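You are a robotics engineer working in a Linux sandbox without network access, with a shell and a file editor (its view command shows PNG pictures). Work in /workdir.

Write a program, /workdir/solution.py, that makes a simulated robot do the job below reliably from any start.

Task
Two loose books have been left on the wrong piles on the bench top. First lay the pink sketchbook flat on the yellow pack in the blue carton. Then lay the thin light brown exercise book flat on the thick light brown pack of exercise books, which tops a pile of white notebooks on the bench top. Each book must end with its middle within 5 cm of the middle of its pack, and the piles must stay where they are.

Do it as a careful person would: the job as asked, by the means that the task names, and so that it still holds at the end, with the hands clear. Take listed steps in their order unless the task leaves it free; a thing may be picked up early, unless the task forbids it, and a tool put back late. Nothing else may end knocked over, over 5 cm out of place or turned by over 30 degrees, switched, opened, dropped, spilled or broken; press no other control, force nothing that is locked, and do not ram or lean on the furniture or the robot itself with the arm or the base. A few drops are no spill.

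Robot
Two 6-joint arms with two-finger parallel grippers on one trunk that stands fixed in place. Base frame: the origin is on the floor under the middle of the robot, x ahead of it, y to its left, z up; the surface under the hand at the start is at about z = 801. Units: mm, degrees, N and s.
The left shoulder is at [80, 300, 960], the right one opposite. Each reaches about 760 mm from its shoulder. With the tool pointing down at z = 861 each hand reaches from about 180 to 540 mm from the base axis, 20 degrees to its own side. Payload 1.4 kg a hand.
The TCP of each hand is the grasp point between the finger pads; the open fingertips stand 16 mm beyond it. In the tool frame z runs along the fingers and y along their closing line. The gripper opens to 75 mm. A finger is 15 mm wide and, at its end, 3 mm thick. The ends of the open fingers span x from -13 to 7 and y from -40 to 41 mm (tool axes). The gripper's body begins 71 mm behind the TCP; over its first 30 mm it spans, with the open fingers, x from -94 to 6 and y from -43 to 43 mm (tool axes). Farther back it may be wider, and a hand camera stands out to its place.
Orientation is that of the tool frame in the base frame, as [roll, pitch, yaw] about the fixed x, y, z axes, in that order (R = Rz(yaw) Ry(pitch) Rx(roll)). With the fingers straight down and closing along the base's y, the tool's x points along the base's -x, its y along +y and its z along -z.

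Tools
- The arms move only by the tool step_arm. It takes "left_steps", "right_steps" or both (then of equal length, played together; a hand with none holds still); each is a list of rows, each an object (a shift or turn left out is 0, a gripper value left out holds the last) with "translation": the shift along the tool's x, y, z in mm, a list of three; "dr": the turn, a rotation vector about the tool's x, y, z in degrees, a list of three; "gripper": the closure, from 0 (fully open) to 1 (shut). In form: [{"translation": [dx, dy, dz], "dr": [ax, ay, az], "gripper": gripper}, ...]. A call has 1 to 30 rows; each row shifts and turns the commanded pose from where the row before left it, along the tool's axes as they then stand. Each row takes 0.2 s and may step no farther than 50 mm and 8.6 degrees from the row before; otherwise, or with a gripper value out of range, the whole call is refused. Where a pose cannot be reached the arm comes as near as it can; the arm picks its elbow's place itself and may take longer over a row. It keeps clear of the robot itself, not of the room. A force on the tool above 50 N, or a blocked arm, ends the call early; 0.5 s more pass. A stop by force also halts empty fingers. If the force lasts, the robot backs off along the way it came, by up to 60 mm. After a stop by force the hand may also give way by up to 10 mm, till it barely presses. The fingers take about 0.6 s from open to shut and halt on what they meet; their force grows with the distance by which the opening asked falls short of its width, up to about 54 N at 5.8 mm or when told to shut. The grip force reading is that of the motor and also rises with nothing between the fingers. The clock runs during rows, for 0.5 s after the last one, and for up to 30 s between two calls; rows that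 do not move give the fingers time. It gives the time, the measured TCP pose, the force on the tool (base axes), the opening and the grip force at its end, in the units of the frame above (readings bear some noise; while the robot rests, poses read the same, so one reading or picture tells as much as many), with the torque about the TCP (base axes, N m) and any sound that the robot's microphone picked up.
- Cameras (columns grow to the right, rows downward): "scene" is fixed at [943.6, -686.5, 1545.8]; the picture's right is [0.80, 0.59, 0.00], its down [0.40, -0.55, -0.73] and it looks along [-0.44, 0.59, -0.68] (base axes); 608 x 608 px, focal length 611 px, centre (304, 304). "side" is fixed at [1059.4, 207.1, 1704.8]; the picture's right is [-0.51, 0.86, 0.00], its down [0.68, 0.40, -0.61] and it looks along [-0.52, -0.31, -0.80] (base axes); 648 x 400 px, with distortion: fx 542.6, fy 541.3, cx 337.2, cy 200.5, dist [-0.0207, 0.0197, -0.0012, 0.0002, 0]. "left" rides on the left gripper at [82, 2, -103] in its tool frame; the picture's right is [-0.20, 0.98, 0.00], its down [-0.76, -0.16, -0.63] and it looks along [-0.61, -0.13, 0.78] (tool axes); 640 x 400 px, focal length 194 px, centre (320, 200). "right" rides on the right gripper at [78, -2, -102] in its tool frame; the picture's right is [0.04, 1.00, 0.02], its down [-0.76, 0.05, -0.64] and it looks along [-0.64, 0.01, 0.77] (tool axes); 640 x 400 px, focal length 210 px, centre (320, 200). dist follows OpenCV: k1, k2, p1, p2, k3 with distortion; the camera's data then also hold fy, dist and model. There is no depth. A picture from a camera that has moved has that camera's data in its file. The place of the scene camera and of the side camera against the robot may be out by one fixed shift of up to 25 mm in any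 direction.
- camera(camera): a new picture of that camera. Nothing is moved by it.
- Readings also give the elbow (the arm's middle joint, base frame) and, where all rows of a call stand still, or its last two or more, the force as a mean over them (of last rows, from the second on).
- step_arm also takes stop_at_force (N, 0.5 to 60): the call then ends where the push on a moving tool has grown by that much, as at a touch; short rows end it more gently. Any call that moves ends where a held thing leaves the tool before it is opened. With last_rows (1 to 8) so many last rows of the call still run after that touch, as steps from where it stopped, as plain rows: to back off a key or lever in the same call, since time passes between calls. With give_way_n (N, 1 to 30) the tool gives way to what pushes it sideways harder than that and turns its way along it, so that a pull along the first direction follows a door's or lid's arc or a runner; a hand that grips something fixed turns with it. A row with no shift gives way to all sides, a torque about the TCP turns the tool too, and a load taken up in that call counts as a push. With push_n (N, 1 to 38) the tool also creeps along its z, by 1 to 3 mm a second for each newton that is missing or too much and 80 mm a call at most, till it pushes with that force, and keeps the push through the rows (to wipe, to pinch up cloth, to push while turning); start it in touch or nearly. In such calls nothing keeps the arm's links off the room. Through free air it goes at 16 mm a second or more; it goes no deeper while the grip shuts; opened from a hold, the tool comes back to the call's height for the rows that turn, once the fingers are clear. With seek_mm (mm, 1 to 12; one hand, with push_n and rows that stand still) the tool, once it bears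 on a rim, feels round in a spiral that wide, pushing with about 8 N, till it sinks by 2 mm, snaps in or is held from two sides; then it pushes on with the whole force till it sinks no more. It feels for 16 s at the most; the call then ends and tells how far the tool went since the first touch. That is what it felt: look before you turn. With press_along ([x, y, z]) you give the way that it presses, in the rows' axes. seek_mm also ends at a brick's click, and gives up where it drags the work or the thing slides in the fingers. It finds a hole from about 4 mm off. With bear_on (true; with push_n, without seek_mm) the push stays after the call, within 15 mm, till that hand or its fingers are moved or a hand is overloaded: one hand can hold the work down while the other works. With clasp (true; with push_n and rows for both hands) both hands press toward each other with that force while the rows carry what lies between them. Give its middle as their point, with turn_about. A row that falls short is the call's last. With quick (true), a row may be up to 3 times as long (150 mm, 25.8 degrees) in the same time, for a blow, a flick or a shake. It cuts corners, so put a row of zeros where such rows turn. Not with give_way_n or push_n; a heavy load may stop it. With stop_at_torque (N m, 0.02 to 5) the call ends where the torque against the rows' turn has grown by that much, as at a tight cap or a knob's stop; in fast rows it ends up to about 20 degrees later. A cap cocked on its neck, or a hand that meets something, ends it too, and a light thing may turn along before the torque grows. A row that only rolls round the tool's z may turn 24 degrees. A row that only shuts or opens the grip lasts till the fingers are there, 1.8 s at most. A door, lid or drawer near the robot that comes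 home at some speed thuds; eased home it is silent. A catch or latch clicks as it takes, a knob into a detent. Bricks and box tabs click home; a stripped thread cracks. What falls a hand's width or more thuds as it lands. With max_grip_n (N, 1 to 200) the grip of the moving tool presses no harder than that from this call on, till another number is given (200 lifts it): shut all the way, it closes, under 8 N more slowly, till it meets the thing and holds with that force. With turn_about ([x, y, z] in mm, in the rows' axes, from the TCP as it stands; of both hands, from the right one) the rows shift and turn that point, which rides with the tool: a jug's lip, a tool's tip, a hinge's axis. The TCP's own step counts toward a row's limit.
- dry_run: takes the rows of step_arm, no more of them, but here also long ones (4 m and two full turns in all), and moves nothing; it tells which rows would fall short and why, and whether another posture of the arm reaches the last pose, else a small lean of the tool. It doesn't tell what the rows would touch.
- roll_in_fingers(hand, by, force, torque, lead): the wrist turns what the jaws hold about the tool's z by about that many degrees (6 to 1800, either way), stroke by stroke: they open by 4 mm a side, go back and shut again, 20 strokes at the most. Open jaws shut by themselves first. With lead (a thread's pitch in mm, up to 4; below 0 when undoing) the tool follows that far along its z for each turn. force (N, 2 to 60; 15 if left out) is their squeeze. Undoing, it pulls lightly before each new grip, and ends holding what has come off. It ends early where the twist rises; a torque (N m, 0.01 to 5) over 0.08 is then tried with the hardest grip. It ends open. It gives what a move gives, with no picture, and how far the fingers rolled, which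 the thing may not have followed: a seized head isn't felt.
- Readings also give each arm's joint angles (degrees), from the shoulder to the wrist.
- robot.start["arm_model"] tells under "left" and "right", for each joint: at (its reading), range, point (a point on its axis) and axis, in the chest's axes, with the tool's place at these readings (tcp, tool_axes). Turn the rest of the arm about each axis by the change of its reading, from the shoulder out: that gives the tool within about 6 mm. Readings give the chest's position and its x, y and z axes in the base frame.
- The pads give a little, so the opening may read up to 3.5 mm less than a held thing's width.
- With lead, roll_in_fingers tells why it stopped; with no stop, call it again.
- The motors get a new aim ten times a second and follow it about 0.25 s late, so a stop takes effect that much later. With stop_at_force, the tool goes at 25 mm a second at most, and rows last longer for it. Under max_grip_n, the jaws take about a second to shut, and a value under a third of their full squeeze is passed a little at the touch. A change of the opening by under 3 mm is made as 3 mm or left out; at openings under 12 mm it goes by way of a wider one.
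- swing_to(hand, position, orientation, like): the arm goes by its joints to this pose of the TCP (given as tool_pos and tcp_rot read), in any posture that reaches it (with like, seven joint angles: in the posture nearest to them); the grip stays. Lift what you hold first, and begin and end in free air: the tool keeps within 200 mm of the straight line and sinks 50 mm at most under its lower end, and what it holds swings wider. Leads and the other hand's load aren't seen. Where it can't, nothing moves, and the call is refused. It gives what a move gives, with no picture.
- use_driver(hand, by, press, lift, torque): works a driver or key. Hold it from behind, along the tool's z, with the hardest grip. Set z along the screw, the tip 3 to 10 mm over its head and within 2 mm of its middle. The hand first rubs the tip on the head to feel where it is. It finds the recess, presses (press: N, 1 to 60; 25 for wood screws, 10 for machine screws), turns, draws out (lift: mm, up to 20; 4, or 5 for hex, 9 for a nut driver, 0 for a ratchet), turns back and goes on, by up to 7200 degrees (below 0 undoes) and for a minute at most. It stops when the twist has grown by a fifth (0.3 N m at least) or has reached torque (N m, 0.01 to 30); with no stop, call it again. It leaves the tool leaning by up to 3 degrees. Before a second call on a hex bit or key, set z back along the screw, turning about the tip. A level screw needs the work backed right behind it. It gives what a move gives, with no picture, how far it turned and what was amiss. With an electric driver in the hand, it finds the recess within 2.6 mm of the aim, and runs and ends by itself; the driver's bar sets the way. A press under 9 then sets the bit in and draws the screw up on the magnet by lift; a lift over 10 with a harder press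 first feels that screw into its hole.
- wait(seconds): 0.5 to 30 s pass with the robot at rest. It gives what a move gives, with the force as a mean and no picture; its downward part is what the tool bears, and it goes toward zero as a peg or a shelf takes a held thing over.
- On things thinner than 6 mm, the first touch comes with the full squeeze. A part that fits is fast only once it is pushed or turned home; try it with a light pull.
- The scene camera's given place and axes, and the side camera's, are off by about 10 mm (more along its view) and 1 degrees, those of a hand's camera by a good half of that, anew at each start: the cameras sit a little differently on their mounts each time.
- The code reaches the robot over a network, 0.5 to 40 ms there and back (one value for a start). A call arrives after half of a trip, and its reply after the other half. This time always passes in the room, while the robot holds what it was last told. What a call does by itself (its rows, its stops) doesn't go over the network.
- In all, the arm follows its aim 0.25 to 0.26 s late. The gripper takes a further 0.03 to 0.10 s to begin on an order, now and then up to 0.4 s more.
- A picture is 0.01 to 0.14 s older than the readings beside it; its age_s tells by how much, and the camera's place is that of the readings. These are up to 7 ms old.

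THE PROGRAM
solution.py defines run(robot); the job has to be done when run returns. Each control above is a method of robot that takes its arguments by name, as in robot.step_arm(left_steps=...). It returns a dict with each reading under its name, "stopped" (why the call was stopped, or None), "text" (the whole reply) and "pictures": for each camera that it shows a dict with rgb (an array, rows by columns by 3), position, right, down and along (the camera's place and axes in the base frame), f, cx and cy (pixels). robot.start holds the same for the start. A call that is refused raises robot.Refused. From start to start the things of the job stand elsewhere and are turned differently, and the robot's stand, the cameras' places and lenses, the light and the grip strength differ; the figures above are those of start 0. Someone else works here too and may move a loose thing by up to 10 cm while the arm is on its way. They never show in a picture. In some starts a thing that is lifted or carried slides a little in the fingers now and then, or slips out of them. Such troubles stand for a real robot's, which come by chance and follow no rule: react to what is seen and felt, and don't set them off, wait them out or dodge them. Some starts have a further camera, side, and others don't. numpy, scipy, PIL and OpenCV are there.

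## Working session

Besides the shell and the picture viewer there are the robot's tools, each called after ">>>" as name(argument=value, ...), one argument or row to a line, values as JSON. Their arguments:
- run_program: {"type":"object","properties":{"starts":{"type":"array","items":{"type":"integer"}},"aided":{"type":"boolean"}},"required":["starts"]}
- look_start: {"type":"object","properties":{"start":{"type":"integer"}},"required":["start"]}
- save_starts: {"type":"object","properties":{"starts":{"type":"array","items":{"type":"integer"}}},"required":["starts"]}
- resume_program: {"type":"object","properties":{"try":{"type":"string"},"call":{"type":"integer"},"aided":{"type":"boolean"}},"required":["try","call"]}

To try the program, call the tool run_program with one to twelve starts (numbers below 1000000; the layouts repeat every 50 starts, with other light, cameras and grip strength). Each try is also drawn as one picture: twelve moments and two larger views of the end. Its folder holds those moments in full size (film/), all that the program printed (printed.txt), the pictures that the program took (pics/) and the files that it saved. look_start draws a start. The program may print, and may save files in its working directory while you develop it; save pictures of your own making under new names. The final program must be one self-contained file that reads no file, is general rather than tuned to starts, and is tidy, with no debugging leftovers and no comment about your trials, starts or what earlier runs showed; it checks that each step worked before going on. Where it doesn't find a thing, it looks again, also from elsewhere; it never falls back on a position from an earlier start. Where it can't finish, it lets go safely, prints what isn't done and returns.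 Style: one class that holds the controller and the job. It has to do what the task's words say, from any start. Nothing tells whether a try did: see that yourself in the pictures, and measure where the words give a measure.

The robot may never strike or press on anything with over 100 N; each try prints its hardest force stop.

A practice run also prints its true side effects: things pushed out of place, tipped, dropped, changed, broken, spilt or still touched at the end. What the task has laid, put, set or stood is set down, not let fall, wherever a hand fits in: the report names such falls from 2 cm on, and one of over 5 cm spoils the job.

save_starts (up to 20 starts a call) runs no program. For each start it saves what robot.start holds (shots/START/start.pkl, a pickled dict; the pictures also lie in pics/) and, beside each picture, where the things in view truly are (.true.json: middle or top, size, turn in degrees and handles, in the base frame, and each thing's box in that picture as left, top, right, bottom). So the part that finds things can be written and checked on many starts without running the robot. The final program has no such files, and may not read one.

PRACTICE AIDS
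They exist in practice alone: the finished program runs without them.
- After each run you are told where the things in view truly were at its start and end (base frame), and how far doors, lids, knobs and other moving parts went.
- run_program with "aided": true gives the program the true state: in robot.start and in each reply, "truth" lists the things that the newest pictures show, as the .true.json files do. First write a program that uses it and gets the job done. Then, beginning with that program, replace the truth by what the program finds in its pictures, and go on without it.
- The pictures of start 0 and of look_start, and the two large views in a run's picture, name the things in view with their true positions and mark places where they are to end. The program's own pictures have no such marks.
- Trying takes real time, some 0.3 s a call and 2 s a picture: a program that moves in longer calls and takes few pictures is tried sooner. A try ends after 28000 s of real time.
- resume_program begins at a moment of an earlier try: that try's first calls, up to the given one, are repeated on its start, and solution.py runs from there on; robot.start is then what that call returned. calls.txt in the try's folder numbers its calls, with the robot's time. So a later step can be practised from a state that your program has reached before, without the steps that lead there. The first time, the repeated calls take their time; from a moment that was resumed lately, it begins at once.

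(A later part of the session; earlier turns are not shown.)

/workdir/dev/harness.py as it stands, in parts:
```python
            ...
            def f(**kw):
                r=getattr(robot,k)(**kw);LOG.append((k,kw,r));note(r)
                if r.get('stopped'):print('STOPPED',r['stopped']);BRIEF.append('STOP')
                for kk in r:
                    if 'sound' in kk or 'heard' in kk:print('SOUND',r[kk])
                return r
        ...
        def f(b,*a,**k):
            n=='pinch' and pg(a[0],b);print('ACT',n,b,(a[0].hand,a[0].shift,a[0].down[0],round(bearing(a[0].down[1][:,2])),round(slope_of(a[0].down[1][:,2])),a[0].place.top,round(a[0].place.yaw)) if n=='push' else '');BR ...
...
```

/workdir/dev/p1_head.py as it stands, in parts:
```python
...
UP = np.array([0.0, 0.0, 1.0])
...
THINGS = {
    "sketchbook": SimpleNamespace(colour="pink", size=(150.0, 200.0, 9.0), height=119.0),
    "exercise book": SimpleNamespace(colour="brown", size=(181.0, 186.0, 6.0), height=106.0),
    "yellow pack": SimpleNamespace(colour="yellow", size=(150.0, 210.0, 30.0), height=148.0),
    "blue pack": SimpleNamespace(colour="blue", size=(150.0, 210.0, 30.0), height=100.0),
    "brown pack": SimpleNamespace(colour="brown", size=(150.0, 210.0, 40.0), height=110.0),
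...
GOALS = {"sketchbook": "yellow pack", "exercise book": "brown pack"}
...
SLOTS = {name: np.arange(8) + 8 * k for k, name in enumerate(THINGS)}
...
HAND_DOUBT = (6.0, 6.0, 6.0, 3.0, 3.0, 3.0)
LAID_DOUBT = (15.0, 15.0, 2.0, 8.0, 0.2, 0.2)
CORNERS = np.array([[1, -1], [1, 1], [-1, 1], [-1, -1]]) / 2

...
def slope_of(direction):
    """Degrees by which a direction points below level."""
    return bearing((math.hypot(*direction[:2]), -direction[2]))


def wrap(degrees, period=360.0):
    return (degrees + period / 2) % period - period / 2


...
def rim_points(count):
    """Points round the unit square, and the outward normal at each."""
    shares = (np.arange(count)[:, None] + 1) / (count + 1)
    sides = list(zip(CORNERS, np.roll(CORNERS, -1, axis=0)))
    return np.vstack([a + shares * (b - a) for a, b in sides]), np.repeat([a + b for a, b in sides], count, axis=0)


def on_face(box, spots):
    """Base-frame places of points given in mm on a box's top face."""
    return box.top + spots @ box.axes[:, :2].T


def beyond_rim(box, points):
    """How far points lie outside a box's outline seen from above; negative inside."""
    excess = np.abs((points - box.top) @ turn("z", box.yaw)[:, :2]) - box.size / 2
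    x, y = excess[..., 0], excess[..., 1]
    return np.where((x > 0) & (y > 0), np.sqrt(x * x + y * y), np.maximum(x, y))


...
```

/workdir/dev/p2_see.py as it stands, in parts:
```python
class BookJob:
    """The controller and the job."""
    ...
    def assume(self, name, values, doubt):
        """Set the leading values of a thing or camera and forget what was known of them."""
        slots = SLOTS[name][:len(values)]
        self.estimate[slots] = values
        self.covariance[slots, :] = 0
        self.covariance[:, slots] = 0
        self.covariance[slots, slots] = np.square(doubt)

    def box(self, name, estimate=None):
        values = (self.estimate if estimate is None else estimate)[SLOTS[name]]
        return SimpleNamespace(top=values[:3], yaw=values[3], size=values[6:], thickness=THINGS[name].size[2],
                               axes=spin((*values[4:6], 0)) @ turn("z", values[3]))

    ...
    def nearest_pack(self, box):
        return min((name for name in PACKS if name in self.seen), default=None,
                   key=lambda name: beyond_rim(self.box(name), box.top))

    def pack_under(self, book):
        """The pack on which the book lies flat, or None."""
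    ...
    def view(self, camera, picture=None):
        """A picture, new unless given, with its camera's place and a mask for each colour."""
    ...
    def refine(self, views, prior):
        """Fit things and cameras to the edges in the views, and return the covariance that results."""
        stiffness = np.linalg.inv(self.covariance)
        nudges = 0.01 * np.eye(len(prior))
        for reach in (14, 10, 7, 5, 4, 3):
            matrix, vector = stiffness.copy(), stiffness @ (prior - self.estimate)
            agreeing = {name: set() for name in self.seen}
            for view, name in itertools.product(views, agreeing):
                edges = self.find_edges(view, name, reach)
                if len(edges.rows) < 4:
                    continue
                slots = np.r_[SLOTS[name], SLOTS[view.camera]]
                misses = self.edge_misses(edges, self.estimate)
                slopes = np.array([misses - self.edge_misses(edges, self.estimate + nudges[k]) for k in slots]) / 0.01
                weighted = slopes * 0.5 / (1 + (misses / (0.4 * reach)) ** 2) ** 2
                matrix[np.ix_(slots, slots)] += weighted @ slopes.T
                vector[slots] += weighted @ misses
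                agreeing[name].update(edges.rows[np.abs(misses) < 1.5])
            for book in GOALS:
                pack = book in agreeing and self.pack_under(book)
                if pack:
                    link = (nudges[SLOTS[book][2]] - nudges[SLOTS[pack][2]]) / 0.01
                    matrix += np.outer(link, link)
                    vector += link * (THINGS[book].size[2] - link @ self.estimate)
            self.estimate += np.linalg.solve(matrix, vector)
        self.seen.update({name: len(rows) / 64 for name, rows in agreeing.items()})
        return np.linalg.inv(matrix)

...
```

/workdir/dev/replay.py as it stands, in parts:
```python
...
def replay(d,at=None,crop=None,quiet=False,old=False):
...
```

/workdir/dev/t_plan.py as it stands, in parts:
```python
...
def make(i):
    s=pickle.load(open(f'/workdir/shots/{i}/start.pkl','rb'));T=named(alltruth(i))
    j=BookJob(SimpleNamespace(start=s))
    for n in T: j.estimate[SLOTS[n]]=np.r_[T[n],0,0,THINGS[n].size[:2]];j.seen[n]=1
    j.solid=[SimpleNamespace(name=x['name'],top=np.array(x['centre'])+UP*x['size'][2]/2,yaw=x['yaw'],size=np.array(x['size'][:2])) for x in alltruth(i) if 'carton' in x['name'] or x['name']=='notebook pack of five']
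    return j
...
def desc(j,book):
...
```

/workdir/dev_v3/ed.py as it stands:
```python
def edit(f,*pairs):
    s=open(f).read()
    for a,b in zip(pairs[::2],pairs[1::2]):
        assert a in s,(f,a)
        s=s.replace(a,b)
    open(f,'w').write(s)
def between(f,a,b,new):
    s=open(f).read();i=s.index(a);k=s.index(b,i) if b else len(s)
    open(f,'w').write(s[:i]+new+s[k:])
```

```bash
cd /workdir/dev && cat t_plan.py base.py harness.py; cat t_hard.py t_cover.py; cat ed.py brief.py show.sh
```

```text
import sys,time,pickle,json
exec(''.join(open(f).read() for f in ('p1_head.py','p2_see.py','p3_move.py','p4_plan.py')))
from geo import alltruth,mont
np.set_printoptions(precision=0,suppress=True,linewidth=220)
def named(t):
    o={}
    for x in t:
        n={'sketchbook':'sketchbook','exercise book':'exercise book','exercise book pack of six':'brown pack'}.get(x['name'])
        if x['name']=='small notebook pack of five' and x['size'][2]<33: n='yellow pack' if x['centre'][1]>50 else 'blue pack'
        if n:o[n]=np.r_[np.array(x['centre'])+UP*x['size'][2]/2,x['yaw']]
    return o
def make(i):
    s=pickle.load(open(f'/workdir/shots/{i}/start.pkl','rb'));T=named(alltruth(i))
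    j=BookJob(SimpleNamespace(start=s))
    for n in T: j.estimate[SLOTS[n]]=np.r_[T[n],0,0,THINGS[n].size[:2]];j.seen[n]=1
    j.solid=[SimpleNamespace(name=x['name'],top=np.array(x['centre'])+UP*x['size'][2]/2,yaw=x['yaw'],size=np.array(x['size'][:2])) for x in alltruth(i) if 'carton' in x['name'] or x['name']=='notebook pack of five']
    return j
def tclear(j,poses,book):
    pts=np.vstack([hand_points(p,PINCH_GAP) for p in [poses.front,*straight_path(poses.front,poses.inside,8,90)]])
    S=j.solid+[SimpleNamespace(name=n,**vars(j.box(n))) for n in THINGS if n!=book]
    return min((round(np.maximum(beyond_rim(b,pts),pts[:,2]-b.top[2]).min()),b.name[:4]) for b in S)
def desc(j,book):
    t0=time.time();b=j.box(book);g=j.plan_grasp(book,b);d=''
    s=None if g and g.cost<70 else j.plan_push(book,g.cost if g else np.inf)
    if s and (not g or g.cost>s.cost):
        d=f"[{g.cost if g else -1:.0f}>{s.cost:.0f} {s.hand[0]} {bearing(s.shift):.0f}/{length(s.shift)-PUSH_RUN_UP:.0f} sk{wrap(bearing(s.down[1][:,2])-bearing(s.shift)+90,180):.0f} p{slope_of(s.down[1][:,2]):.0f} r{s.place.yaw-b.yaw:.0f}] "
        b=s.place;g=j.plan_grasp(book,b)
    t=time.time()-t0
    if not g: return f'NONE {t:.1f}s',None
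    L=g.lay
    d+=f"{g.cost:.0f} {g.hand[0]}{'+-'[g.roll*HANDS[g.hand]<0]} {g.spot.astype(int)} hd{wrap(b.yaw+g.angle):.0f} lv{g.spot@towards(g.angle+90)[:2]:.0f} p{g.pitch} lay{bearing(L.shut[1][:,2]):.0f}/{slope_of(L.shut[1][:,2]):.0f} o{length(level(L.place[:3]-j.box(GOALS[book]).top)):.0f}"
    d+=f" {tclear(j,pinch_poses(g,b,g.pitch),book)}{tclear(j,L,book)}".replace("'",'').replace(', ','')
    return d+f' {t:.0f}s',L
if __name__=='__main__':
  for i in (map(int,sys.argv[1:]) if sys.argv[1:] else range(40)):
    j=make(i);b=j.box('brown pack');oh=bearing(j.box('sketchbook').top-b.top)
    d,L=desc(j,'sketchbook')
    j.estimate[SLOTS['sketchbook'][:4]]=L.place[:4] if L else (*(j.box('yellow pack').top+9*UP),0)
    print(i,b.top[:2].astype(int),f'oh{oh:.0f}',d,'|',desc(j,'exercise book')[0])
import pickle, time
import numpy as np, cv2
from scipy.spatial.transform import Rotation as Rot

def rot(axis, deg):
    return Rot.from_rotvec(np.radians(deg)*np.asarray(axis,float)).as_matrix()
X,Y,Z=np.eye(3)
def tool_axes(heading,pitch,roll):
    """heading about z; pitch below level; roll 0 = camera below, +90 = camera to the left"""
    level=np.array([[0,0,1.],[0,1,0],[-1,0,0]])
    return rot(Z,heading)@rot(Y,pitch)@level@rot(Z,roll)

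class Dev:
    def __init__(s,robot):
        s.r=robot; s.last=robot.start; s.log=[]
        s.cmd={h:s.pose(h) for h in('left','right')}
        s.truth={}
        s.note(robot.start,'start')
    def pose(s,h):
        return np.array(s.last[h+'_tool_pos']),Rot.from_euler('xyz',s.last[h+'_tcp_rot'],degrees=True).as_matrix()
    def note(s,r,tag):
        if 'left_tool_pos' in r: s.last=r
        s.log.append((tag,r,dict(s.cmd)))
        if r.get('truth'): s.tr=r['truth']
    def move(s,h,p,R=None,grip=None,mm=30,deg=7,hold=0,**kw):
        p0,R0=s.cmd[h]; p=np.array(p,float)
        if R is None: R=R0
        rv=Rot.from_matrix(R0.T@R).as_rotvec(degrees=True)
        n=int(max(1,np.ceil(np.linalg.norm(p-p0)/mm),np.ceil(np.linalg.norm(rv)/deg)))
        rows=[];Rk=R0
        for k in range(n):
            row={'translation':(Rk.T@(p-p0)/n).tolist(),'dr':(rv/n).tolist()}
            if grip is not None: row['gripper']=grip
            rows.append(row);Rk=Rk@Rot.from_rotvec(rv/n,degrees=True).as_matrix()
        rows+=[{'translation':[0,0,0]}]*hold
        s.cmd[h]=(p,R)
        for k in range(0,len(rows),30):
            r=s.r.step_arm(**{h+'_steps':rows[k:k+30]},**kw)
            s.note(r,'move')
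            if r['stopped']: break
        s.show(h)
        return r
    def show(s,h):
        pm,Rm=s.pose(h);p,R=s.cmd[h];r=s.last
        print(h,'t',r['clock'],'cmd',p.round(),'err',(pm-p).round(1),Rot.from_matrix(Rm@R.T).as_rotvec(degrees=True).round(1),'F',r[h+'_ft_force'],'T',r[h+'_ft_torque'],'gap',r[h+'_finger_gap'],r[h+'_finger_force'],'q',r[h+'_joint angles'],r['stopped'])
    def pic(s,c):
        r=s.r.camera(camera=c); s.note(r,'pic'); return r
    def save(s):
        pickle.dump(s.log,open('log.pkl','wb'))


def run(robot):
    import sys,pickle,traceback
    real=sys.stdout;sys.stdout=open('out.txt','w',buffering=1)
    np.set_printoptions(precision=1,suppress=True,linewidth=250)
    LOG=[];T={};BRIEF=[]
    def note(r):
        for x in r.get('truth') or []:
            n={'sketchbook':'sketchbook','exercise book':'exercise book','exercise book pack of six':'brown pack'}.get(x['name'])
            if x['name']=='small notebook pack of five' and x['size'][2]<33: n='yellow pack' if x['centre'][1]>50 else 'blue pack'
            if n:
                new=np.r_[np.array(x['centre'])+UP*x['size'][2]/2,x['yaw'],x['tilt']]
                if n not in T or np.abs(new-T[n]).max()>=2: print('      T',n,new);T[n]=new
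    class R:
        start=robot.start;Refused=robot.Refused
        def __getattr__(s,k):
            def f(**kw):
                r=getattr(robot,k)(**kw);LOG.append((k,kw,r));note(r)
                if r.get('stopped'):print('STOPPED',r['stopped']);BRIEF.append('STOP')
                for kk in r:
                    if 'sound' in kk or 'heard' in kk:print('SOUND',r[kk])
                return r
            return f
    if NOSIDE: R.start=dict(robot.start,pictures={k:v for k,v in robot.start['pictures'].items() if k!='side'})
    note(robot.start);LOG.append(('start',{},R.start))
    j=BookJob(R())
    def wrapm(name,after=None,before=None):
        f=getattr(j,name,None)
        if not f:return
        def g(*a,**k):
            if before:before(*a,**k)
            r=f(*a,**k)
            if after:after(r,*a,**k)
            return r
        setattr(j,name,g)
    def drv(r,h,path,*a,**k):
        w=arm_pose(h,j.arms[h].joints);p=j.read_pose(h);e=j.arms[h].error
        who=[f.name+str(f.lineno) for f in traceback.extract_stack() if f.name not in('g','drv','run')][-2:]
        print(f"  #{len(LOG)-1}",*who,h[0],'tip',p[0]+p[1]@e[0]+p[1]@e[1]@FINGERTIP,'err',p[0]-w[0],'dq',arm_joints(h,p)-j.arms[h].joints,'gap',j.readings[h+'_finger_gap'])
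    def upd(r,views):
        LOG.append(('state',[v.camera for v in views],dict(estimate=j.estimate.copy(),seen=dict(j.seen),held=j.held,mount={h:j.arms[h].mount for h in HANDS})))
        print('UPDATE',len(LOG)-1,[v.camera for v in views],' '.join(f"{n[:2]}{(np.r_[j.box(n).top,j.box(n).yaw] if n not in T else np.r_[j.box(n).top-T[n][:3],wrap(j.box(n).yaw-T[n][3],90)]).round().astype(int)}{j.seen[n]:.1f}" for n in j.seen),j.estimate[SLOTS[views[-1].camera]])
    def preupd(views):
        LOG.append(('pre',[v.camera for v in views],dict(estimate=j.estimate.copy(),covariance=j.covariance.copy(),seen=dict(j.seen),held=j.held,aligned=set(j.aligned),grey=dict(j.grey))))
    def pg(g,b,*a):
        print('PLAN',b,g and {k:(np.round(v,1) if k!='hand' else v) for k,v in vars(g).items() if k not in('stroke','lay','floor','droop')})
    def act(n):
        def f(b,*a,**k):
            n=='pinch' and pg(a[0],b);print('ACT',n,b,(a[0].hand,a[0].shift,a[0].down[0],round(bearing(a[0].down[1][:,2])),round(slope_of(a[0].down[1][:,2])),a[0].place.top,round(a[0].place.yaw)) if n=='push' else '');BRIEF.append(n+':'+str(b)[:2])
        return f
    wrapm('drive',drv);wrapm('update',upd,preupd);wrapm('look_at_grasp',lambda r,b,g,**k:print('GRASP',g.spot,round(wrap(g.angle)),np.degrees(g.droop)))
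    for n in('push','pinch','lay'):wrapm(n,None,act(n))
    rng=np.random.default_rng(int(robot.start['pictures']['scene']['rgb'].sum()))
    if MODE=='drop':
        todo={list(GOALS)[rng.integers(2)]:rng.random()};lay=j.lay
        def lay2(book,grasp):
            if book in todo:
                f=todo.pop(book);h=grasp.hand;p=grasp.lay;BRIEF.append(f'DROP{f:.1f}')
                j.move(h,p.lift,10,force=BOOK_WEIGHT*UP);P=straight_path(p.lift,p.over,5,1);j.move(h,P[int(f*len(P))])
                j.grip(h,45);j.move(h,shifted(j.true_pose(h),-40*j.true_pose(h)[1][:,2]));j.grip(h,0);raise RuntimeError('test drop')
            return lay(book,grasp)
        j.lay=lay2
    if MODE=='wide':
        ps,pg_=j.plan_stroke,j.plan_grasp
        j.plan_stroke=lambda b,s,n,d:ps(b,s,n,d) if BRIEF or (d>70 and (j.box(b).axes[:,:2]@n)@(j.box(b).top-j.box('brown pack').top)>20) else None
        j.plan_grasp=lambda b,box,*a:pg_(b,box,*a) if a or BRIEF else None
    try: j.run()
    except Exception: traceback.print_exc(file=sys.stdout);BRIEF.append('EXCEPTION')
    finally:
        pickle.dump(LOG,open('log.pkl','wb'));sys.stdout=real
        print(*BRIEF,[round(j.distance_from_goal(b)) if np.isfinite(j.distance_from_goal(b)) else None for b in GOALS])
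from t_plan import *
import multiprocessing as mp
def synth(i,oh):
    j=make(i);b=j.box('brown pack');s=j.box('sketchbook');d=oh-bearing(s.top-b.top)
    j.estimate[SLOTS['sketchbook'][:3]]=b.top+turn('z',d)@(s.top-b.top)
    for n in('sketchbook','brown pack'): j.estimate[SLOTS[n][3]]+=d
    dy=-18*(math.sin(math.radians(oh))-math.sin(math.radians(oh-d)))
    for n in('sketchbook','brown pack'): j.estimate[SLOTS[n][1]]+=dy
    return j
def one(a): return (*a,desc(synth(*a),'sketchbook')[0])
H=[(3,-36),(4,82),(8,-45),(30,54),(30,79),(36,-21),(36,69),(36,94),(0,80),(1,86),(15,-43),(18,-60),(18,76),(23,90),(26,87),(37,-45),(32,-53),(38,87),(20,86),(25,-55)]
if __name__=='__main__':
    with mp.Pool(2) as p:
        for r in p.map(one,H,chunksize=1):print(*r)
from t_plan import *
import multiprocessing as mp
def gap(a,b): return min(beyond_rim(a,on_face(b,np.vstack([CORNERS,rim_points(20)[0]])*b.size)).min(),beyond_rim(b,on_face(a,CORNERS*a.size)).min())
def one(a):
    i,k=a;j=make(i);rng=np.random.default_rng(i*100+k)
    oh=-75+110*(k+rng.random())/N;oh+=70*(oh>-20)
    b=j.box('brown pack');s=j.box('sketchbook');d=oh-bearing(s.top-b.top)
    j.estimate[SLOTS['sketchbook'][:3]]=b.top+turn('z',d)@(s.top-b.top)
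    for n in('sketchbook','brown pack'): j.estimate[SLOTS[n][3]]+=d
    dy=-18*(math.sin(math.radians(oh))-math.sin(math.radians(oh-d)))
    for n in('sketchbook','brown pack'): j.estimate[SLOTS[n][1]]+=dy
    s,e,y=map(j.box,('sketchbook','exercise book','yellow pack'))
    if gap(s,e)<28 or gap(s,y)<22: return i,round(oh),0,0,'0'
    r,L=desc(j,'sketchbook')
    return i,round(oh),b.top[:2].astype(int),(j.box('yellow pack').top-b.top)[:2].astype(int),r
N=int(sys.argv[1])
with mp.Pool(2) as p: R=p.map(one,[(i,k) for i in range(40) for k in range(N)],chunksize=2)
import re
cs=[]
for r in R:
    m=re.match(r'\[-?\d+>(\d+)|(\d+)',r[4]);c=int(m.group(1) or m.group(2)) if m else 999;cs.append(c)
    if c>95:print(*r)
print(len(R),cs.count(0),np.percentile(cs,[10,50,75,90]))
def edit(f,*pairs):
    s=open(f).read()
    for a,b in zip(pairs[::2],pairs[1::2]):
        assert a in s,(f,a)
        s=s.replace(a,b)
    open(f,'w').write(s)
def between(f,a,b,new):
    s=open(f).read();i=s.index(a);k=s.index(b,i) if b else len(s)
    open(f,'w').write(s[:i]+new+s[k:])
import sys,glob,re
for d in sorted(glob.glob(f'/workdir/runs/{sys.argv[1]}_*')):
    t=open(d+'/out.txt').read().split('\n');seen=set();o=[]
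    for l in t:
        l=re.sub(r' +',' ',l).strip()
        if l.startswith('T ') and 'pack' in l:
            n=l.split('[')[0]
            if n in seen:o.append(l)
            seen.add(n)
        elif re.match('STOP|SOUND|Start|Not done|Trace|.*Error',l):o.append(l[:150])
    if o:print(d.split('/')[-1],*o[:8],sep='\n   ')
#!/bin/bash
cat /workdir/runs/$1/out.txt | sed 's/  */ /g; s/np.float64//g; s/np.int64//g; s/ dq \[[^]]*\]//; s/array//g' | grep -v -E "survey[0-9]+ swing|withdraw|<module>|come_close|settle" | cut -c1-200
```

```bash
cd /workdir && ls; ls runs | tail -30; ls shots | wc -l; cat dev/replay.py
```

```text
__pycache__
dev
dev_v2
dev_v3
pics
runs
shots
solution.py
start0
017_start59
017_start64
017_start66
017_start67
017_start77
017_start88
018_start1005
018_start10929
018_start11030
018_start12131
018_start2112
018_start3213
018_start4315
018_start5420
018_start6524
018_start7625
018_start8726
018_start9828
019_start108
019_start109
019_start111
019_start117
019_start118
019_start137
020_start151
020_start154
020_start155
020_start162
020_start178
020_start183
40
"""replay.py RUN [update index to draw] : re-run all updates of a try with the present code"""
import sys,time,pickle
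sys.argv,args=sys.argv[:1],sys.argv[1:]
from t_see import *
def draw(j,v,crop=None):
    k=3 if crop else 1.5
    im=cv2.resize(v.rgb[...,::-1].astype(np.uint8),None,fx=k,fy=k)
    for n in list(j.seen):
        b=j.box(n);P=j.project(v,on_face(b,rim_points(40)[0]*b.size))
        for p in P[in_picture(v,P)]: cv2.circle(im,(int(p[0]*k),int(p[1]*k)),1 if crop else 0,(0,255,0) if n in GOALS else (255,0,0),-1)
        for p in j.find_edges(v,n,3).pixels: cv2.circle(im,(int(p[0]*k),int(p[1]*k)),2,(0,0,255) if n in GOALS else (255,0,255),-1)
    if crop:
        c=(j.project(v,j.box(crop).top[None])[0]*k).astype(int);x=np.clip(c[0]-330,0,im.shape[1]-660);y=np.clip(c[1]-280,0,im.shape[0]-560);im=im[y:y+560,x:x+660]
    return im
def replay(d,at=None,crop=None,quiet=False,old=False):
    L=pickle.load(open(f'/workdir/runs/{d}/log.pkl','rb'));j=BookJob(SimpleNamespace(start=L[0][2]));V={};T={};out=[]
    states=[r for k,_,r in L if k=='state'];last=None
    for h in HANDS:j.arms[h].mount=states[-1]['mount'][h]
    for i,(k,kw,r) in enumerate(L):
        if 'truth' in r and r['truth']:T.update(named(r['truth']))
        if 'clock' in r:j.readings=r
        if k=='camera':V[kw['camera']]=j.view(kw['camera'],r['pictures'][kw['camera']])
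        if k=='state':last=r
        if k=='pre':
            j.held=r['held']
            for n in GOALS:
                s=SLOTS[n]
                if last and np.abs(r['estimate'][s]-last['estimate'][s]).max()>0:
                    v=r['estimate'][s[:6]].copy();v[3]+=90*round((j.estimate[s[3]]-last['estimate'][s[3]])/90);q=SLOTS['brown pack'][:3];v[:3]+=j.estimate[q]-last['estimate'][q];j.assume(n,v,np.sqrt(r['covariance'][s[:6],s[:6]]))
            W=[V[c] for c in kw if c!='side' or not os.environ.get('NOSIDE')];t0=time.time();j.update(W)
            E={n:np.r_[j.box(n).top-T[n][:3],wrap(j.box(n).yaw-T[n][3],90)] if n in T else np.r_[j.box(n).top,j.box(n).yaw] for n in list(j.seen)};out.append((i,E,dict(j.seen)))
            if not quiet:print(i,' '.join(f"{n[:2]}{E[n].round().astype(int)}{j.seen[n]:.1f}" for n in E),f'{time.time()-t0:.1f}s')
            if i==at:
                if old:j.estimate=L[i+1][2]['estimate']
                print([j.box(n).size for n in list(j.seen)]);mont([draw(j,v,crop) for v in W],'m.png',3 if crop else 2,0.8);return j,W
    return out
import os
if __name__=='__main__':
    replay(args[0],int(args[1]) if args[1:] else None,args[2] if args[2:] else None)
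```

```bash
cd /workdir/dev && cat > t_gap.py <<'E'
from t_plan import *
import multiprocessing as mp
def gap(a,b): return min(beyond_rim(a,on_face(b,np.vstack([CORNERS,rim_points(20)[0]])*b.size)).min(),beyond_rim(b,on_face(a,CORNERS*a.size)).min())
def one(i):
    j=make(i);b=j.box('brown pack');y=j.box('yellow pack')
    d,L=desc(j,'sketchbook')
    j.estimate[SLOTS['sketchbook'][:4]]=L.place[:4] if L else (*(y.top+9*UP),0)
    s=j.box('sketchbook')
    d2,L2=desc(j,'exercise book')
    if L2:j.estimate[SLOTS['exercise book'][:4]]=L2.place[:4]
    e=j.box('exercise book')
    return f"{i} d{(y.top-b.top)[:2].astype(int)} yaws {wrap(y.yaw,180):.0f} {wrap(b.yaw,180):.0f} rimY {beyond_rim(y,b.top):.0f} rimS {beyond_rim(s,b.top):.0f} gapS {gap(e,s):.0f} gapY {gap(e,y):.0f} | {d} | {d2}"
if __name__=='__main__':
  with mp.Pool(2) as p:
    for r in p.map(one,list(map(int,sys.argv[1:])) or range(40),chunksize=1):print(r)
E
time python3 t_gap.py
```

```text
0 d[-83 289] yaws -89 16 rimY 215 rimS 185 gapS 88 gapY 120 | 64 l+ [ 51 -79] hd6 lv69 p10 lay-44/12 o9 (10brow)(14yell) 1s | 48 r+ [  0 -69] hd0 lv-0 p10 lay10/6 o21 (10blue)(14brow) 0s
1 d[-88 267] yaws -89 34 rimY 193 rimS 173 gapS 76 gapY 106 | 49 l+ [ 56 -76] hd-6 lv22 p10 lay4/6 o26 (11brow)(14yell) 1s | 53 r+ [ 10 -69] hd10 lv1 p10 lay20/6 o23 (9blue)(14brow) 0s
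2 d[-42 297] yaws 81 -53 rimY 212 rimS 215 gapS 64 gapY 103 | [-1>59 r 127/25 sk-8 p36 r-4] 45 l+ [56 76] hd-17 lv-22 p10 lay-17/6 o25 (12brow)(14yell) 4s | 58 r+ [-30 -69] hd-7 lv30 p10 lay-7/6 o25 (10blue)(14brow) 0s
3 d[-105  267] yaws -88 23 rimY 196 rimS 174 gapS 76 gapY 104 | 69 l+ [ 52 -83] hd3 lv60 p10 lay33/12 o25 (8yell)(14yell) 1s | 48 r+ [  7 -69] hd2 lv-8 p10 lay12/6 o21 (10blue)(14brow) 0s
4 d[-83 238] yaws 82 -35 rimY 149 rimS 112 gapS -1 gapY 46 | 46 r+ [-16 -77] hd35 lv-11 p10 lay55/6 o17 (16brow)(14disp) 0s | 64 r+ [-19 -69] hd7 lv31 p10 lay7/6 o25 (9blue)(14brow) 0s
5 d[-118  291] yaws -90 52 rimY 216 rimS 199 gapS 115 gapY 125 | 43 l- [ 50 -79] hd-8 lv-4 p10 lay2/6 o25 (15brow)(14yell) 0s | 54 r+ [ 29 -70] hd20 lv-4 p10 lay40/6 o15 (8blue)(14brow) 0s
6 d[-57 283] yaws 81 67 rimY 196 rimS 174 gapS 90 gapY 91 | [-1>72 l -113/40 sk0 p36 r4] 57 l+ [-58  76] hd-9 lv-44 p10 lay-29/6 o26 (10brow)(14yell) 4s | 64 r+ [ 44 -74] hd36 lv14 p10 lay56/6 o8 (10blue)(14brow) 0s
7 d[-82 284] yaws 84 80 rimY 199 rimS 194 gapS 97 gapY 102 | 41 r+ [ 44 -79] hd20 lv1 p10 lay70/6 o3 (16brow)(13disp) 0s | 84 r+ [ 63 -72] hd25 lv-19 p10 lay45/12 o5 (9blue)(14brow) 2s
8 d[-134  274] yaws -84 1 rimY 212 rimS 208 gapS 72 gapY 113 | 87 l+ [ 51 -83] hd1 lv83 p31 lay-39/12 o6 (7yell)(14yell) 6s | 46 r+ [  0 -69] hd2 lv-0 p10 lay2/6 o20 (10blue)(14brow) 0s
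9 d[-105  253] yaws 88 45 rimY 174 rimS 165 gapS 77 gapY 77 | [-1>71 l -135/40 sk24 p36 r7] 48 r+ [-56  76] hd12 lv22 p10 lay12/6 o26 (10brow)(14yell) 6s | 54 r+ [ 25 -69] hd13 lv-14 p10 lay33/6 o16 (9blue)(14brow) 0s
10 d[-74 264] yaws 87 55 rimY 185 rimS 159 gapS 75 gapY 81 | [-1>65 l -125/55 sk8 p36 r6] 43 l+ [-50  79] hd1 lv-4 p10 lay1/6 o26 (19brow)(14yell) 4s | 57 r+ [ 33 -72] hd29 lv7 p10 lay49/6 o12 (9blue)(14brow) 0s
11 d[-87 283] yaws 80 -27 rimY 191 rimS 196 gapS 55 gapY 88 | [-1>65 r 153/25 sk-24 p36 r-4] 42 r+ [56 79] hd29 lv10 p10 lay79/6 o0 (10brow)(22disp) 7s | 48 r+ [ -7 -69] hd-2 lv8 p10 lay-12/6 o22 (10blue)(14brow) 0s
12 d[-62 244] yaws 85 3 rimY 163 rimS 149 gapS 33 gapY 71 | 46 r+ [-54 -79] hd33 lv-42 p10 lay53/12 o0 (14brow)(17disp) 0s | 46 r+ [  0 -69] hd0 lv-0 p10 lay-0/6 o20 (10blue)(14brow) 0s
13 d[-120  255] yaws 88 0 rimY 177 rimS 181 gapS 51 gapY 85 | 42 r+ [-56 -76] hd40 lv-22 p10 lay70/6 o0 (11brow)(18yell) 0s | 49 r+ [  0 -69] hd5 lv-0 p10 lay5/6 o21 (10blue)(14brow) 0s
14 d[-108  269] yaws 89 -62 rimY 192 rimS 226 gapS 102 gapY 81 | [-1>78 l 118/25 sk-0 p28 r-3] 54 l- [58 76] hd15 lv44 p10 lay15/6 o27 (10brow)(14yell) 5s | 90 l+ [-48 -72] hd-23 lv6 p10 lay27/6 o32 (8blue)(14brow) 1s
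15 d[-70 272] yaws 87 11 rimY 193 rimS 170 gapS 69 gapY 95 | 65 l+ [ 51 -79] hd1 lv69 p10 lay-49/12 o10 (9brow)(14yell) 1s | 49 r+ [  0 -69] hd-1 lv-0 p10 lay9/6 o20 (10blue)(14brow) 0s
16 d[-101  236] yaws -83 57 rimY 172 rimS 139 gapS 57 gapY 72 | [-1>78 l -123/55 sk32 p28 r11] 43 r+ [-53  81] hd18 lv12 p10 lay18/6 o23 (17brow)(14yell) 3s | 62 r- [ 37 -69] hd4 lv-38 p10 lay24/6 o15 (10blue)(14brow) 0s
17 d[-81 255] yaws 84 14 rimY 170 rimS 139 gapS 40 gapY 75 | [102>69 l -76/25 sk-8 p36 r-3] 51 r+ [-51 -62] hd21 lv-53 p10 lay51/12 o13 (9brow)(14yell) 7s | 47 r+ [  0 -69] hd0 lv-0 p10 lay10/6 o20 (10blue)(14brow) 0s
18 d[-45 290] yaws 85 -10 rimY 210 rimS 188 gapS 68 gapY 115 | [94>77 l -100/95 sk0 p32 r0] 48 r+ [54 79] hd20 lv-42 p10 lay50/6 o0 (11exer)(14disp) 5s | 50 r+ [  0 -69] hd-7 lv-0 p10 lay-7/6 o20 (9blue)(14brow) 0s
19 d[-77 279] yaws -87 -49 rimY 208 rimS 210 gapS 56 gapY 91 | [-1>66 r 131/25 sk-8 p32 r-5] 48 l+ [59 73] hd-4 lv-1 p10 lay-4/6 o26 (12brow)(14yell) 3s | 62 r+ [-30 -69] hd0 lv30 p10 lay-0/6 o27 (10blue)(14brow) 0s
20 d[-101  291] yaws -88 -38 rimY 219 rimS 217 gapS 66 gapY 101 | [-1>71 r 142/25 sk-16 p32 r-5] 49 l+ [56 76] hd-3 lv-22 p10 lay-3/6 o25 (10brow)(14yell) 4s | 54 r+ [-22 -69] hd3 lv23 p10 lay-7/6 o22 (10blue)(14brow) 0s
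21 d[-65 252] yaws 89 -78 rimY 176 rimS 173 gapS 48 gapY 53 | [-1>94 r -78/40 sk0 p36 r8] 78 r+ [-56  79] hd50 lv-10 p17 lay60/6 o3 (4exer)(14yell) 10s | 86 r- [-55 -72] hd-31 lv12 p10 lay19/6 o28 (9blue)(14brow) 2s
22 d[-96 272] yaws -86 -53 rimY 203 rimS 221 gapS 74 gapY 90 | [-1>71 r 127/40 sk-0 p28 r-7] 53 l+ [44 79] hd-0 lv-1 p10 lay-0/6 o29 (9brow)(14yell) 3s | 74 r+ [-37 -69] hd5 lv38 p10 lay5/26 o26 (10blue)(13sket) 1s
23 d[-53 257] yaws 83 -88 rimY 174 rimS 175 gapS 62 gapY 48 | [-1>77 l -88/40 sk0 p36 r7] 62 r+ [-56  79] hd39 lv-10 p17 lay59/6 o0 (7brow)(15yell) 5s | 90 l+ [-63 -72] hd-33 lv19 p10 lay7/6 o24 (9blue)(14brow) 2s
24 d[-79 298] yaws -87 -69 rimY 227 rimS 186 gapS 70 gapY 113 | [-1>66 r 111/25 sk0 p36 r-4] 56 l- [58 76] hd7 lv44 p10 lay-43/6 o2 (11brow)(14yell) 3s | 75 r+ [-52 -69] hd3 lv53 p10 lay3/12 o25 (10blue)(14brow) 1s
25 d[-34 270] yaws 86 72 rimY 192 rimS 180 gapS 61 gapY 66 | [-1>69 l -108/40 sk0 p36 r8] 54 r+ [-59  73] hd30 lv1 p10 lay50/6 o18 (9brow)(14yell) 4s | 72 r+ [ 52 -70] hd16 lv-25 p10 lay56/6 o3 (8blue)(10note) 2s
26 d[-121  274] yaws -89 26 rimY 201 rimS 197 gapS 89 gapY 113 | 56 l+ [ 52 -83] hd6 lv60 p10 lay26/12 o26 (12yell)(14yell) 1s | 49 r+ [ 10 -69] hd13 lv1 p10 lay23/6 o19 (9blue)(14brow) 0s
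27 d[-26 259] yaws 84 86 rimY 180 rimS 169 gapS 68 gapY 110 | [-1>73 l -94/40 sk0 p36 r7] 59 r+ [-56  79] hd33 lv-10 p10 lay53/6 o5 (6brow)(14yell) 5s | [105>95 r -97/25 sk0 p36 r-2] 59 r+ [ 69 -19] hd51 lv-18 p10 lay51/12 o25 (13note)(14brow) 3s
28 d[-84 248] yaws 82 -47 rimY 159 rimS 161 gapS 41 gapY 40 | 42 r+ [-56 -79] hd13 lv10 p10 lay83/6 o0 (15brow)(18brow) 0s | 65 r+ [-45 -69] hd-5 lv45 p10 lay15/12 o23 (10blue)(14brow) 0s
29 d[-117  259] yaws -80 -44 rimY 200 rimS 182 gapS 39 gapY 79 | 42 r+ [-44 -79] hd16 lv-1 p10 lay86/6 o2 (16brow)(14yell) 0s | 61 r- [-30 -69] hd3 lv30 p10 lay3/12 o25 (10blue)(14brow) 0s
30 d[-105  253] yaws -86 84 rimY 185 rimS 175 gapS 68 gapY 100 | 45 r+ [ 44 -79] hd24 lv1 p10 lay74/6 o7 (15brow)(14yell) 0s | 80 r+ [ 59 -74] hd43 lv2 p10 lay53/6 o12 (10blue)(14brow) 1s
31 d[-54 275] yaws 89 54 rimY 199 rimS 162 gapS 74 gapY 82 | [-1>60 l -126/40 sk0 p40 r4] 44 r+ [-56  76] hd18 lv22 p10 lay8/6 o25 (11brow)(14yell) 7s | 59 r+ [ 40 -72] hd24 lv1 p10 lay54/6 o6 (9blue)(14brow) 0s
32 d[-81 296] yaws 88 -45 rimY 218 rimS 204 gapS 59 gapY 106 | [-1>60 r 135/25 sk-0 p40 r-3] 45 r+ [56 79] hd12 lv10 p10 lay82/6 o0 (11brow)(20yell) 5s | 55 r+ [-22 -69] hd-4 lv23 p10 lay-4/6 o27 (9blue)(14brow) 0s
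33 d[-133  259] yaws -81 65 rimY 202 rimS 174 gapS 90 gapY 108 | 44 r+ [ 53 -81] hd15 lv12 p10 lay15/6 o22 (16brow)(14yell) 0s | 58 r+ [ 33 -72] hd35 lv7 p10 lay55/6 o13 (9blue)(14brow) 0s
34 d[-85 266] yaws -87 -58 rimY 195 rimS 161 gapS 32 gapY 73 | 44 r+ [ 41 -77] hd52 lv-13 p10 lay72/6 o6 (13exer)(14yell) 0s | 83 r+ [-45 -69] hd0 lv45 p10 lay10/19 o28 (10blue)(14brow) 2s
35 d[-32 299] yaws 85 -74 rimY 220 rimS 182 gapS 66 gapY 102 | [-1>66 r 106/25 sk0 p36 r-4] 56 l- [58 76] hd2 lv44 p10 lay-48/6 o4 (10brow)(14yell) 3s | 90 l+ [-48 -72] hd-37 lv6 p10 lay13/6 o33 (9blue)(14brow) 2s
36 d[-140  283] yaws -87 29 rimY 216 rimS 212 gapS 104 gapY 130 | 64 l+ [ 52 -83] hd9 lv60 p10 lay29/12 o25 (15disp)(14yell) 1s | 51 r+ [  7 -69] hd4 lv-8 p10 lay14/6 o22 (10blue)(14brow) 0s
37 d[-92 291] yaws -89 -44 rimY 218 rimS 221 gapS 70 gapY 110 | [-1>70 r 136/25 sk-16 p28 r-5] 48 l- [59 73] hd1 lv-1 p10 lay1/6 o24 (11brow)(14yell) 4s | 58 r+ [-30 -69] hd1 lv30 p10 lay1/6 o24 (10blue)(14brow) 0s
38 d[-64 270] yaws -89 -90 rimY 196 rimS 180 gapS 109 gapY 110 | [-1>78 l -90/40 sk0 p36 r7] 63 r+ [-56  79] hd37 lv-10 p17 lay67/6 o0 (7brow)(15yell) 6s | 87 r+ [  0 -69] hd-3 lv-0 p10 lay47/12 o43 (10blue)(14brow) 2s
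39 d[-90 281] yaws 77 33 rimY 184 rimS 184 gapS 97 gapY 84 | 50 l+ [ 53 -81] hd-17 lv12 p10 lay3/12 o24 (12yell)(14yell) 0s | 55 r+ [ 22 -69] hd-7 lv-23 p17 lay23/6 o18 (9blue)(14brow) 0s
real	1m17.343s
user	2m26.440s
sys	0m0.189s
```

```bash
cd /workdir/dev && cp -r /workdir/dev /workdir/dev_v4 && cat t_all.py t_see.py && for r in 020_start178 020_start154; do grep -E "UPDATE|ACT|  T " /workdir/runs/$r/out.txt | sed 's/  */ /g' | cut -c1-190 | tail -5; done; for d in /workdir/runs/01[789]_*; do echo -n "$(basename $d) "; grep UPDATE $d/out.txt | tail -1 | grep -o -E "(sk|ex)\[[^]]*\][0-9.]+" | sed 's/\[.*\]//' | tr '\n' ' '; echo; done | paste - - - -
```

```text
from replay import *
import glob,multiprocessing as mp,sys
def one(d):
    o=[]
    for i,E,seen in replay(d,quiet=True):
        A=np.array(list(E.values()));m=np.median(A,0)
        for n in E:o.append((d,i,n[:2],length((E[n]-m)[:2]),abs(E[n][3]),seen[n]))
    return o
D=sorted(f.split('/')[-2] for p in args for f in glob.glob(f'/workdir/runs/{p}_*/log.pkl'))
with mp.Pool(2) as p:R=sum(p.map(one,D,chunksize=1),[])
print(*[f'{r[0][1:3]}_{r[0][9:]}#{r[1]}{r[2]}:{r[3]:.0f}/{r[4]:.0f}/{r[5]:.1f}' for r in R if (r[3]>10 or r[4]>4) and r[1]<200][:25])
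np.set_printoptions(precision=1);print(len(R),np.percentile([r[3] for r in R],[50,90,99]))
import sys,time,pickle,json
exec(''.join(open(f).read() for f in ('p1_head.py','p2_see.py','p3_move.py','p4_plan.py','p5_job.py')))
from geo import alltruth,mont
np.set_printoptions(precision=1,suppress=True,linewidth=220)
def named(t):
    o={}
    for x in t:
        n={'sketchbook':'sketchbook','exercise book':'exercise book','exercise book pack of six':'brown pack'}.get(x['name'])
        if x['name']=='small notebook pack of five' and x['size'][2]<33: n='yellow pack' if x['centre'][1]>50 else 'blue pack'
        if n:o[n]=np.r_[np.array(x['centre'])+UP*x['size'][2]/2,x['yaw']]
    return o
def draw(j,v):
    im=cv2.resize(v.rgb[...,::-1].astype(np.uint8),None,fx=1.5,fy=1.5)
    for n in list(j.seen):
        b=j.box(n);P=j.project(v,on_face(b,rim_points(30)[0]*b.size))
        for p in P[in_picture(v,P)]: im[int(p[1]*1.5),int(p[0]*1.5)]=(0,255,0)
        for p in j.find_edges(v,n,5).pixels: cv2.circle(im,(int(p[0]*1.5),int(p[1]*1.5)),1,(0,0,255),-1)
    return im
if __name__=='__main__':
  for i in (map(int,sys.argv[1:]) if sys.argv[1:] else range(40)):
    s=pickle.load(open(f'/workdir/shots/{i}/start.pkl','rb'));T=named(alltruth(i));out=[]
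    for cams in (['scene'],['scene','side']):
        j=BookJob(SimpleNamespace(start=s));t0=time.time()
        V=[j.view(c,s['pictures'][c]) for c in cams];j.update(V)
        N=list(j.seen);A=np.array([j.box(n).top for n in N]);B=np.array([T[n][:3] for n in N])
        dy=np.array([wrap(j.box(n).yaw-T[n][3],90 if n=='exercise book' else 180) for n in N])
        E=(A-A[0])@turn('z',np.median(dy))-(B-B[0]);E-=np.median(E,0)
        out.append(f"{len(N)} e{length(E).round().astype(int)} y{np.abs(dy-np.median(dy)).max():.0f} s{(np.array([j.seen[n] for n in N])*10).astype(int)} {time.time()-t0:.1f}s")
    print(i,' | '.join(out))
    if sys.argv[1:]: mont([draw(j,v) for v in V],'m.png',2)
 T exercise book [579. -28. 959. -82. 17.]
UPDATE 113 ['scene', 'side'] sk[0 5 1 0]1.0 ex[1 3 2 0]0.9 bl[2 1 0 0]1.0 br[1 5 0 0]0.3 ye[-2 5 0 1]0.6 [12. 2.3 6.9 -0.2 -0.2 0.3]
 T exercise book [593. -31. 945. -82. 15.]
 T exercise book [596. -31. 934. -84. 13.]
UPDATE 124 ['scene', 'side', 'right'] sk[0 5 1 0]1.0 ex[ -7 -3 -22 6]0.5 bl[3 1 0 0]1.0 br[1 5 0 0]0.3 ye[-2 4 0 1]0.6 [-2.9 1.5 -1.3 0.7 1.3 0.6]
 T exercise book [642. 136. 955. -82. 17.]
UPDATE 114 ['scene', 'side'] sk[ 6 1 -5 1]0.9 ex[10 -1 -6 1]0.9 ye[ 4 1 -6 1]0.6 bl[13 -3 -7 1]1.0 br[ 9 1 -7 0]0.4 [ 6.8 13.9 -3.2 0.1 0.4 0.3]
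 T exercise book [655. 135. 941. -81. 15.]
 T exercise book [657. 135. 930. -83. 14.]
UPDATE 125 ['scene', 'side', 'right'] sk[ 6 1 -6 1]1.0 ex[ 3 -7 -31 6]0.6 ye[ 4 0 -7 1]0.6 bl[13 -3 -7 1]1.0 br[ 8 0 -8 0]0.3 [ 1. 3.2 6.7 1.9 -2.8 -1. ]
017_start50 sk1.0 ex0.8 	017_start53 sk1.0 ex0.8 	017_start54 sk1.0 ex0.9 	017_start57 sk1.0 ex0.9 
017_start59 sk1.0 ex0.9 	017_start64 sk1.0 ex0.9 	017_start66 sk1.0 ex0.8 	017_start67 sk1.0 ex0.9 
017_start77 sk1.0 ex0.9 	017_start88 sk1.0 ex0.9 	018_start1005 sk1.0 ex0.9 	018_start10929 sk1.0 ex0.8 
018_start11030 sk1.0 ex0.9 	018_start12131 sk1.0 ex1.0 	018_start2112 sk1.0 ex0.9 	018_start3213 sk1.0 ex0.8 
018_start4315 sk1.0 ex0.7 	018_start5420 sk1.0 ex0.9 	018_start6524 sk1.0 ex0.8 	018_start7625 sk1.0 ex0.9 
018_start8726 sk1.0 ex0.9 	018_start9828 sk1.0 ex0.8 	019_start108 sk1.0 ex0.8 	019_start109 sk1.0 ex0.9 
019_start111 sk1.0 ex0.8 	019_start117 sk1.0 ex0.8 	019_start118 sk1.0 ex0.8 	019_start137 sk1.0 ex1.0 
```

```bash
cd /workdir/dev && python3 - <<'E'
from ed import *
edit('p1_head.py','LAID_DOUBT = (15.0, 15.0, 2.0, 8.0, 0.2, 0.2)','LAID_DOUBT = (15.0, 15.0, 10.0, 8.0, 5.0, 5.0)')
between('p2_see.py','            for book in GOALS:\n                pack = book in agreeing','            self.estimate += np.linalg.solve','''            for book in GOALS:
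                unsettled = reach > 5 and self.covariance[SLOTS[book][4], SLOTS[book][4]] > 1
                pack = book in agreeing and not unsettled and self.pack_under(book)
                if pack:
                    links = (nudges[SLOTS[book][[2, 4, 5]]] - nudges[SLOTS[pack][[2, 4, 5]]]) / 0.01
                    weighted = links.T / np.square(FLAT_DOUBT)
                    matrix += weighted @ links
                    vector += weighted @ ((THINGS[book].size[2], 0, 0) - links @ self.estimate)
''')
edit('p1_head.py','CORNERS =','FLAT_DOUBT = (1.0, 0.2, 0.2)  # of the height and tilts of a book against the pack on which it lies\nCORNERS =')
edit('replay.py',"j.assume(n,v,np.sqrt(r['covariance'][s[:6],s[:6]]))","j.assume(n,v,np.sqrt(r['covariance'][s[:6],s[:6]]) if j.held==n else LAID_DOUBT)")
edit('replay.py',"W=[V[c]","j.idx=i;W=[V[c]")
E
cat > t_flat.py <<'E'
from replay import *
import glob,multiprocessing as mp,sys
OUT=[]
orig=BookJob.find_edges
def fe(self,view,name,reach):
    if reach==5 and name in GOALS and name!=self.held and self.covariance[SLOTS[name][4],SLOTS[name][4]]>20 and view.camera=='scene':
        b=self.box(name);p=self.box(self.nearest_pack(b))
        OUT.append(f"#{self.idx}{name[:2]} t{90-slope_of(-b.axes[:,2]):.1f} z{b.top[2]-b.thickness-p.top[2]:.0f}")
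    return orig(self,view,name,reach)
BookJob.find_edges=fe
def one(d):
    OUT.clear();o=replay(d,quiet=True)
    return d[1:3]+'_'+d[9:]+' '+' '.join(OUT)
D=sorted(f.split('/')[-2] for p in args for f in glob.glob(f'/workdir/runs/{p}_*/log.pkl'))
with mp.Pool(2) as p:print(*p.map(one,D,chunksize=1),sep='\n')
E
time python3 t_flat.py 020 '01[789]'; NOSIDE=1 python3 t_flat.py 020 '01[78]'
```

```text
17_50 #50sk t0.3 z1 #87ex t0.7 z3
17_53 #62sk t0.2 z2 #99ex t1.6 z1
17_54 #52sk t0.1 z1 #89ex t0.9 z0
17_57 #51sk t0.2 z1 #94ex t0.2 z2
17_59 #75sk t0.3 z1 #114ex t0.2 z1
17_64 #73sk t0.1 z1 #109ex t0.4 z1
17_66 #78sk t0.1 z2 #122ex t1.6 z0
17_67 #75sk t0.1 z1 #113ex t0.4 z1
17_77 #76sk t0.2 z3 #113ex t0.8 z0
17_88 #79sk t0.2 z3 #117ex t0.4 z2
18_1005 #49sk t0.3 z1 #91ex t0.5 z1
18_10929 #50sk t0.3 z2 #90ex t0.3 z0
18_11030 #55sk t0.0 z1 #103ex t0.4 z1
18_12131 #100sk t0.4 z1 #144ex t0.4 z0
18_2112 #55sk t0.2 z2 #91ex t0.9 z2
18_3213 #56sk t0.4 z1 #94ex t0.5 z3
18_4315 #51sk t0.4 z1 #88ex t2.1 z3
18_5420 #71sk t0.2 z1 #108ex t0.7 z1
18_6524 #77sk t0.2 z0 #117ex t0.8 z0
18_7625 #72sk t0.2 z1 #111ex t0.6 z0
18_8726 #52sk t0.3 z1 #90ex t0.3 z1
18_9828 #55sk t1.4 z1 #93ex t0.2 z1
19_108 #73sk t0.3 z4 #107ex t1.6 z2
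19_109 #89sk t0.2 z1 #121ex t0.5 z1
19_111 #69sk t0.2 z2 #101ex t2.5 z-1
19_117 #64sk t0.2 z2 #96ex t1.3 z1
19_118 #64sk t0.0 z2 #98ex t2.4 z4
19_137 
20_151 #51sk t0.4 z1
20_154 #52sk t0.2 z1 #85ex t0.1 z0 #124ex t12.9 z20
20_155 #55sk t0.2 z2 #88ex t0.3 z1 #150ex t1.1 z1
20_162 #46sk t0.3 z1
20_178 #46sk t0.1 z1 #84sk t0.3 z1 #123ex t12.6 z19
20_183 #49sk t0.2 z1 #86sk t0.4 z1 #124ex t0.4 z2
17_50 #50sk t0.2 z3 #87ex t0.6 z3
17_53 #62sk t0.2 z2 #99ex t1.2 z11
17_54 #52sk t0.4 z3 #89ex t1.0 z0
17_57 #51sk t0.5 z2 #94ex t0.3 z2
17_59 #75sk t0.7 z2 #114ex t0.4 z1
17_64 #73sk t0.1 z2 #109ex t0.4 z0
17_66 #78sk t0.5 z1 #122ex t2.1 z1
17_67 #75sk t0.6 z1 #113ex t0.4 z3
17_77 #76sk t0.3 z3 #113ex t0.5 z0
17_88 #79sk t0.6 z3 #117ex t0.2 z1
18_1005 #49sk t0.3 z2 #91ex t0.5 z1
18_10929 #50sk t0.2 z0 #90ex t0.4 z-0
18_11030 #55sk t0.6 z3 #103ex t0.4 z0
18_12131 #100sk t0.5 z2 #144ex t0.3 z-0
18_2112 #55sk t0.2 z1 #91ex t1.0 z4
18_3213 #56sk t0.6 z2 #94ex t1.0 z3
18_4315 #51sk t0.3 z1 #88ex t1.1 z2
18_5420 #71sk t0.1 z3 #108ex t0.9 z1
18_6524 #77sk t0.3 z-0 #117ex t0.8 z0
18_7625 #72sk t0.2 z2 #111ex t0.6 z-1
18_8726 #52sk t0.2 z2 #90ex t0.8 z1
18_9828 #55sk t2.4 z1 #93ex t0.2 z1
20_151 #51sk t0.8 z2
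20_154 #52sk t0.4 z2 #85ex t0.3 z1 #124ex t13.1 z20
20_155 #55sk t0.5 z3 #88ex t0.4 z2 #150ex t1.7 z-0
20_162 #46sk t0.3 z0
20_178 #46sk t0.0 z1 #84sk t0.2 z2 #123ex t12.6 z19
20_183 #49sk t0.4 z1 #86sk t0.6 z1 #124ex t0.6 z3
real	1m27.000s
user	2m48.789s
sys	0m1.396s
```

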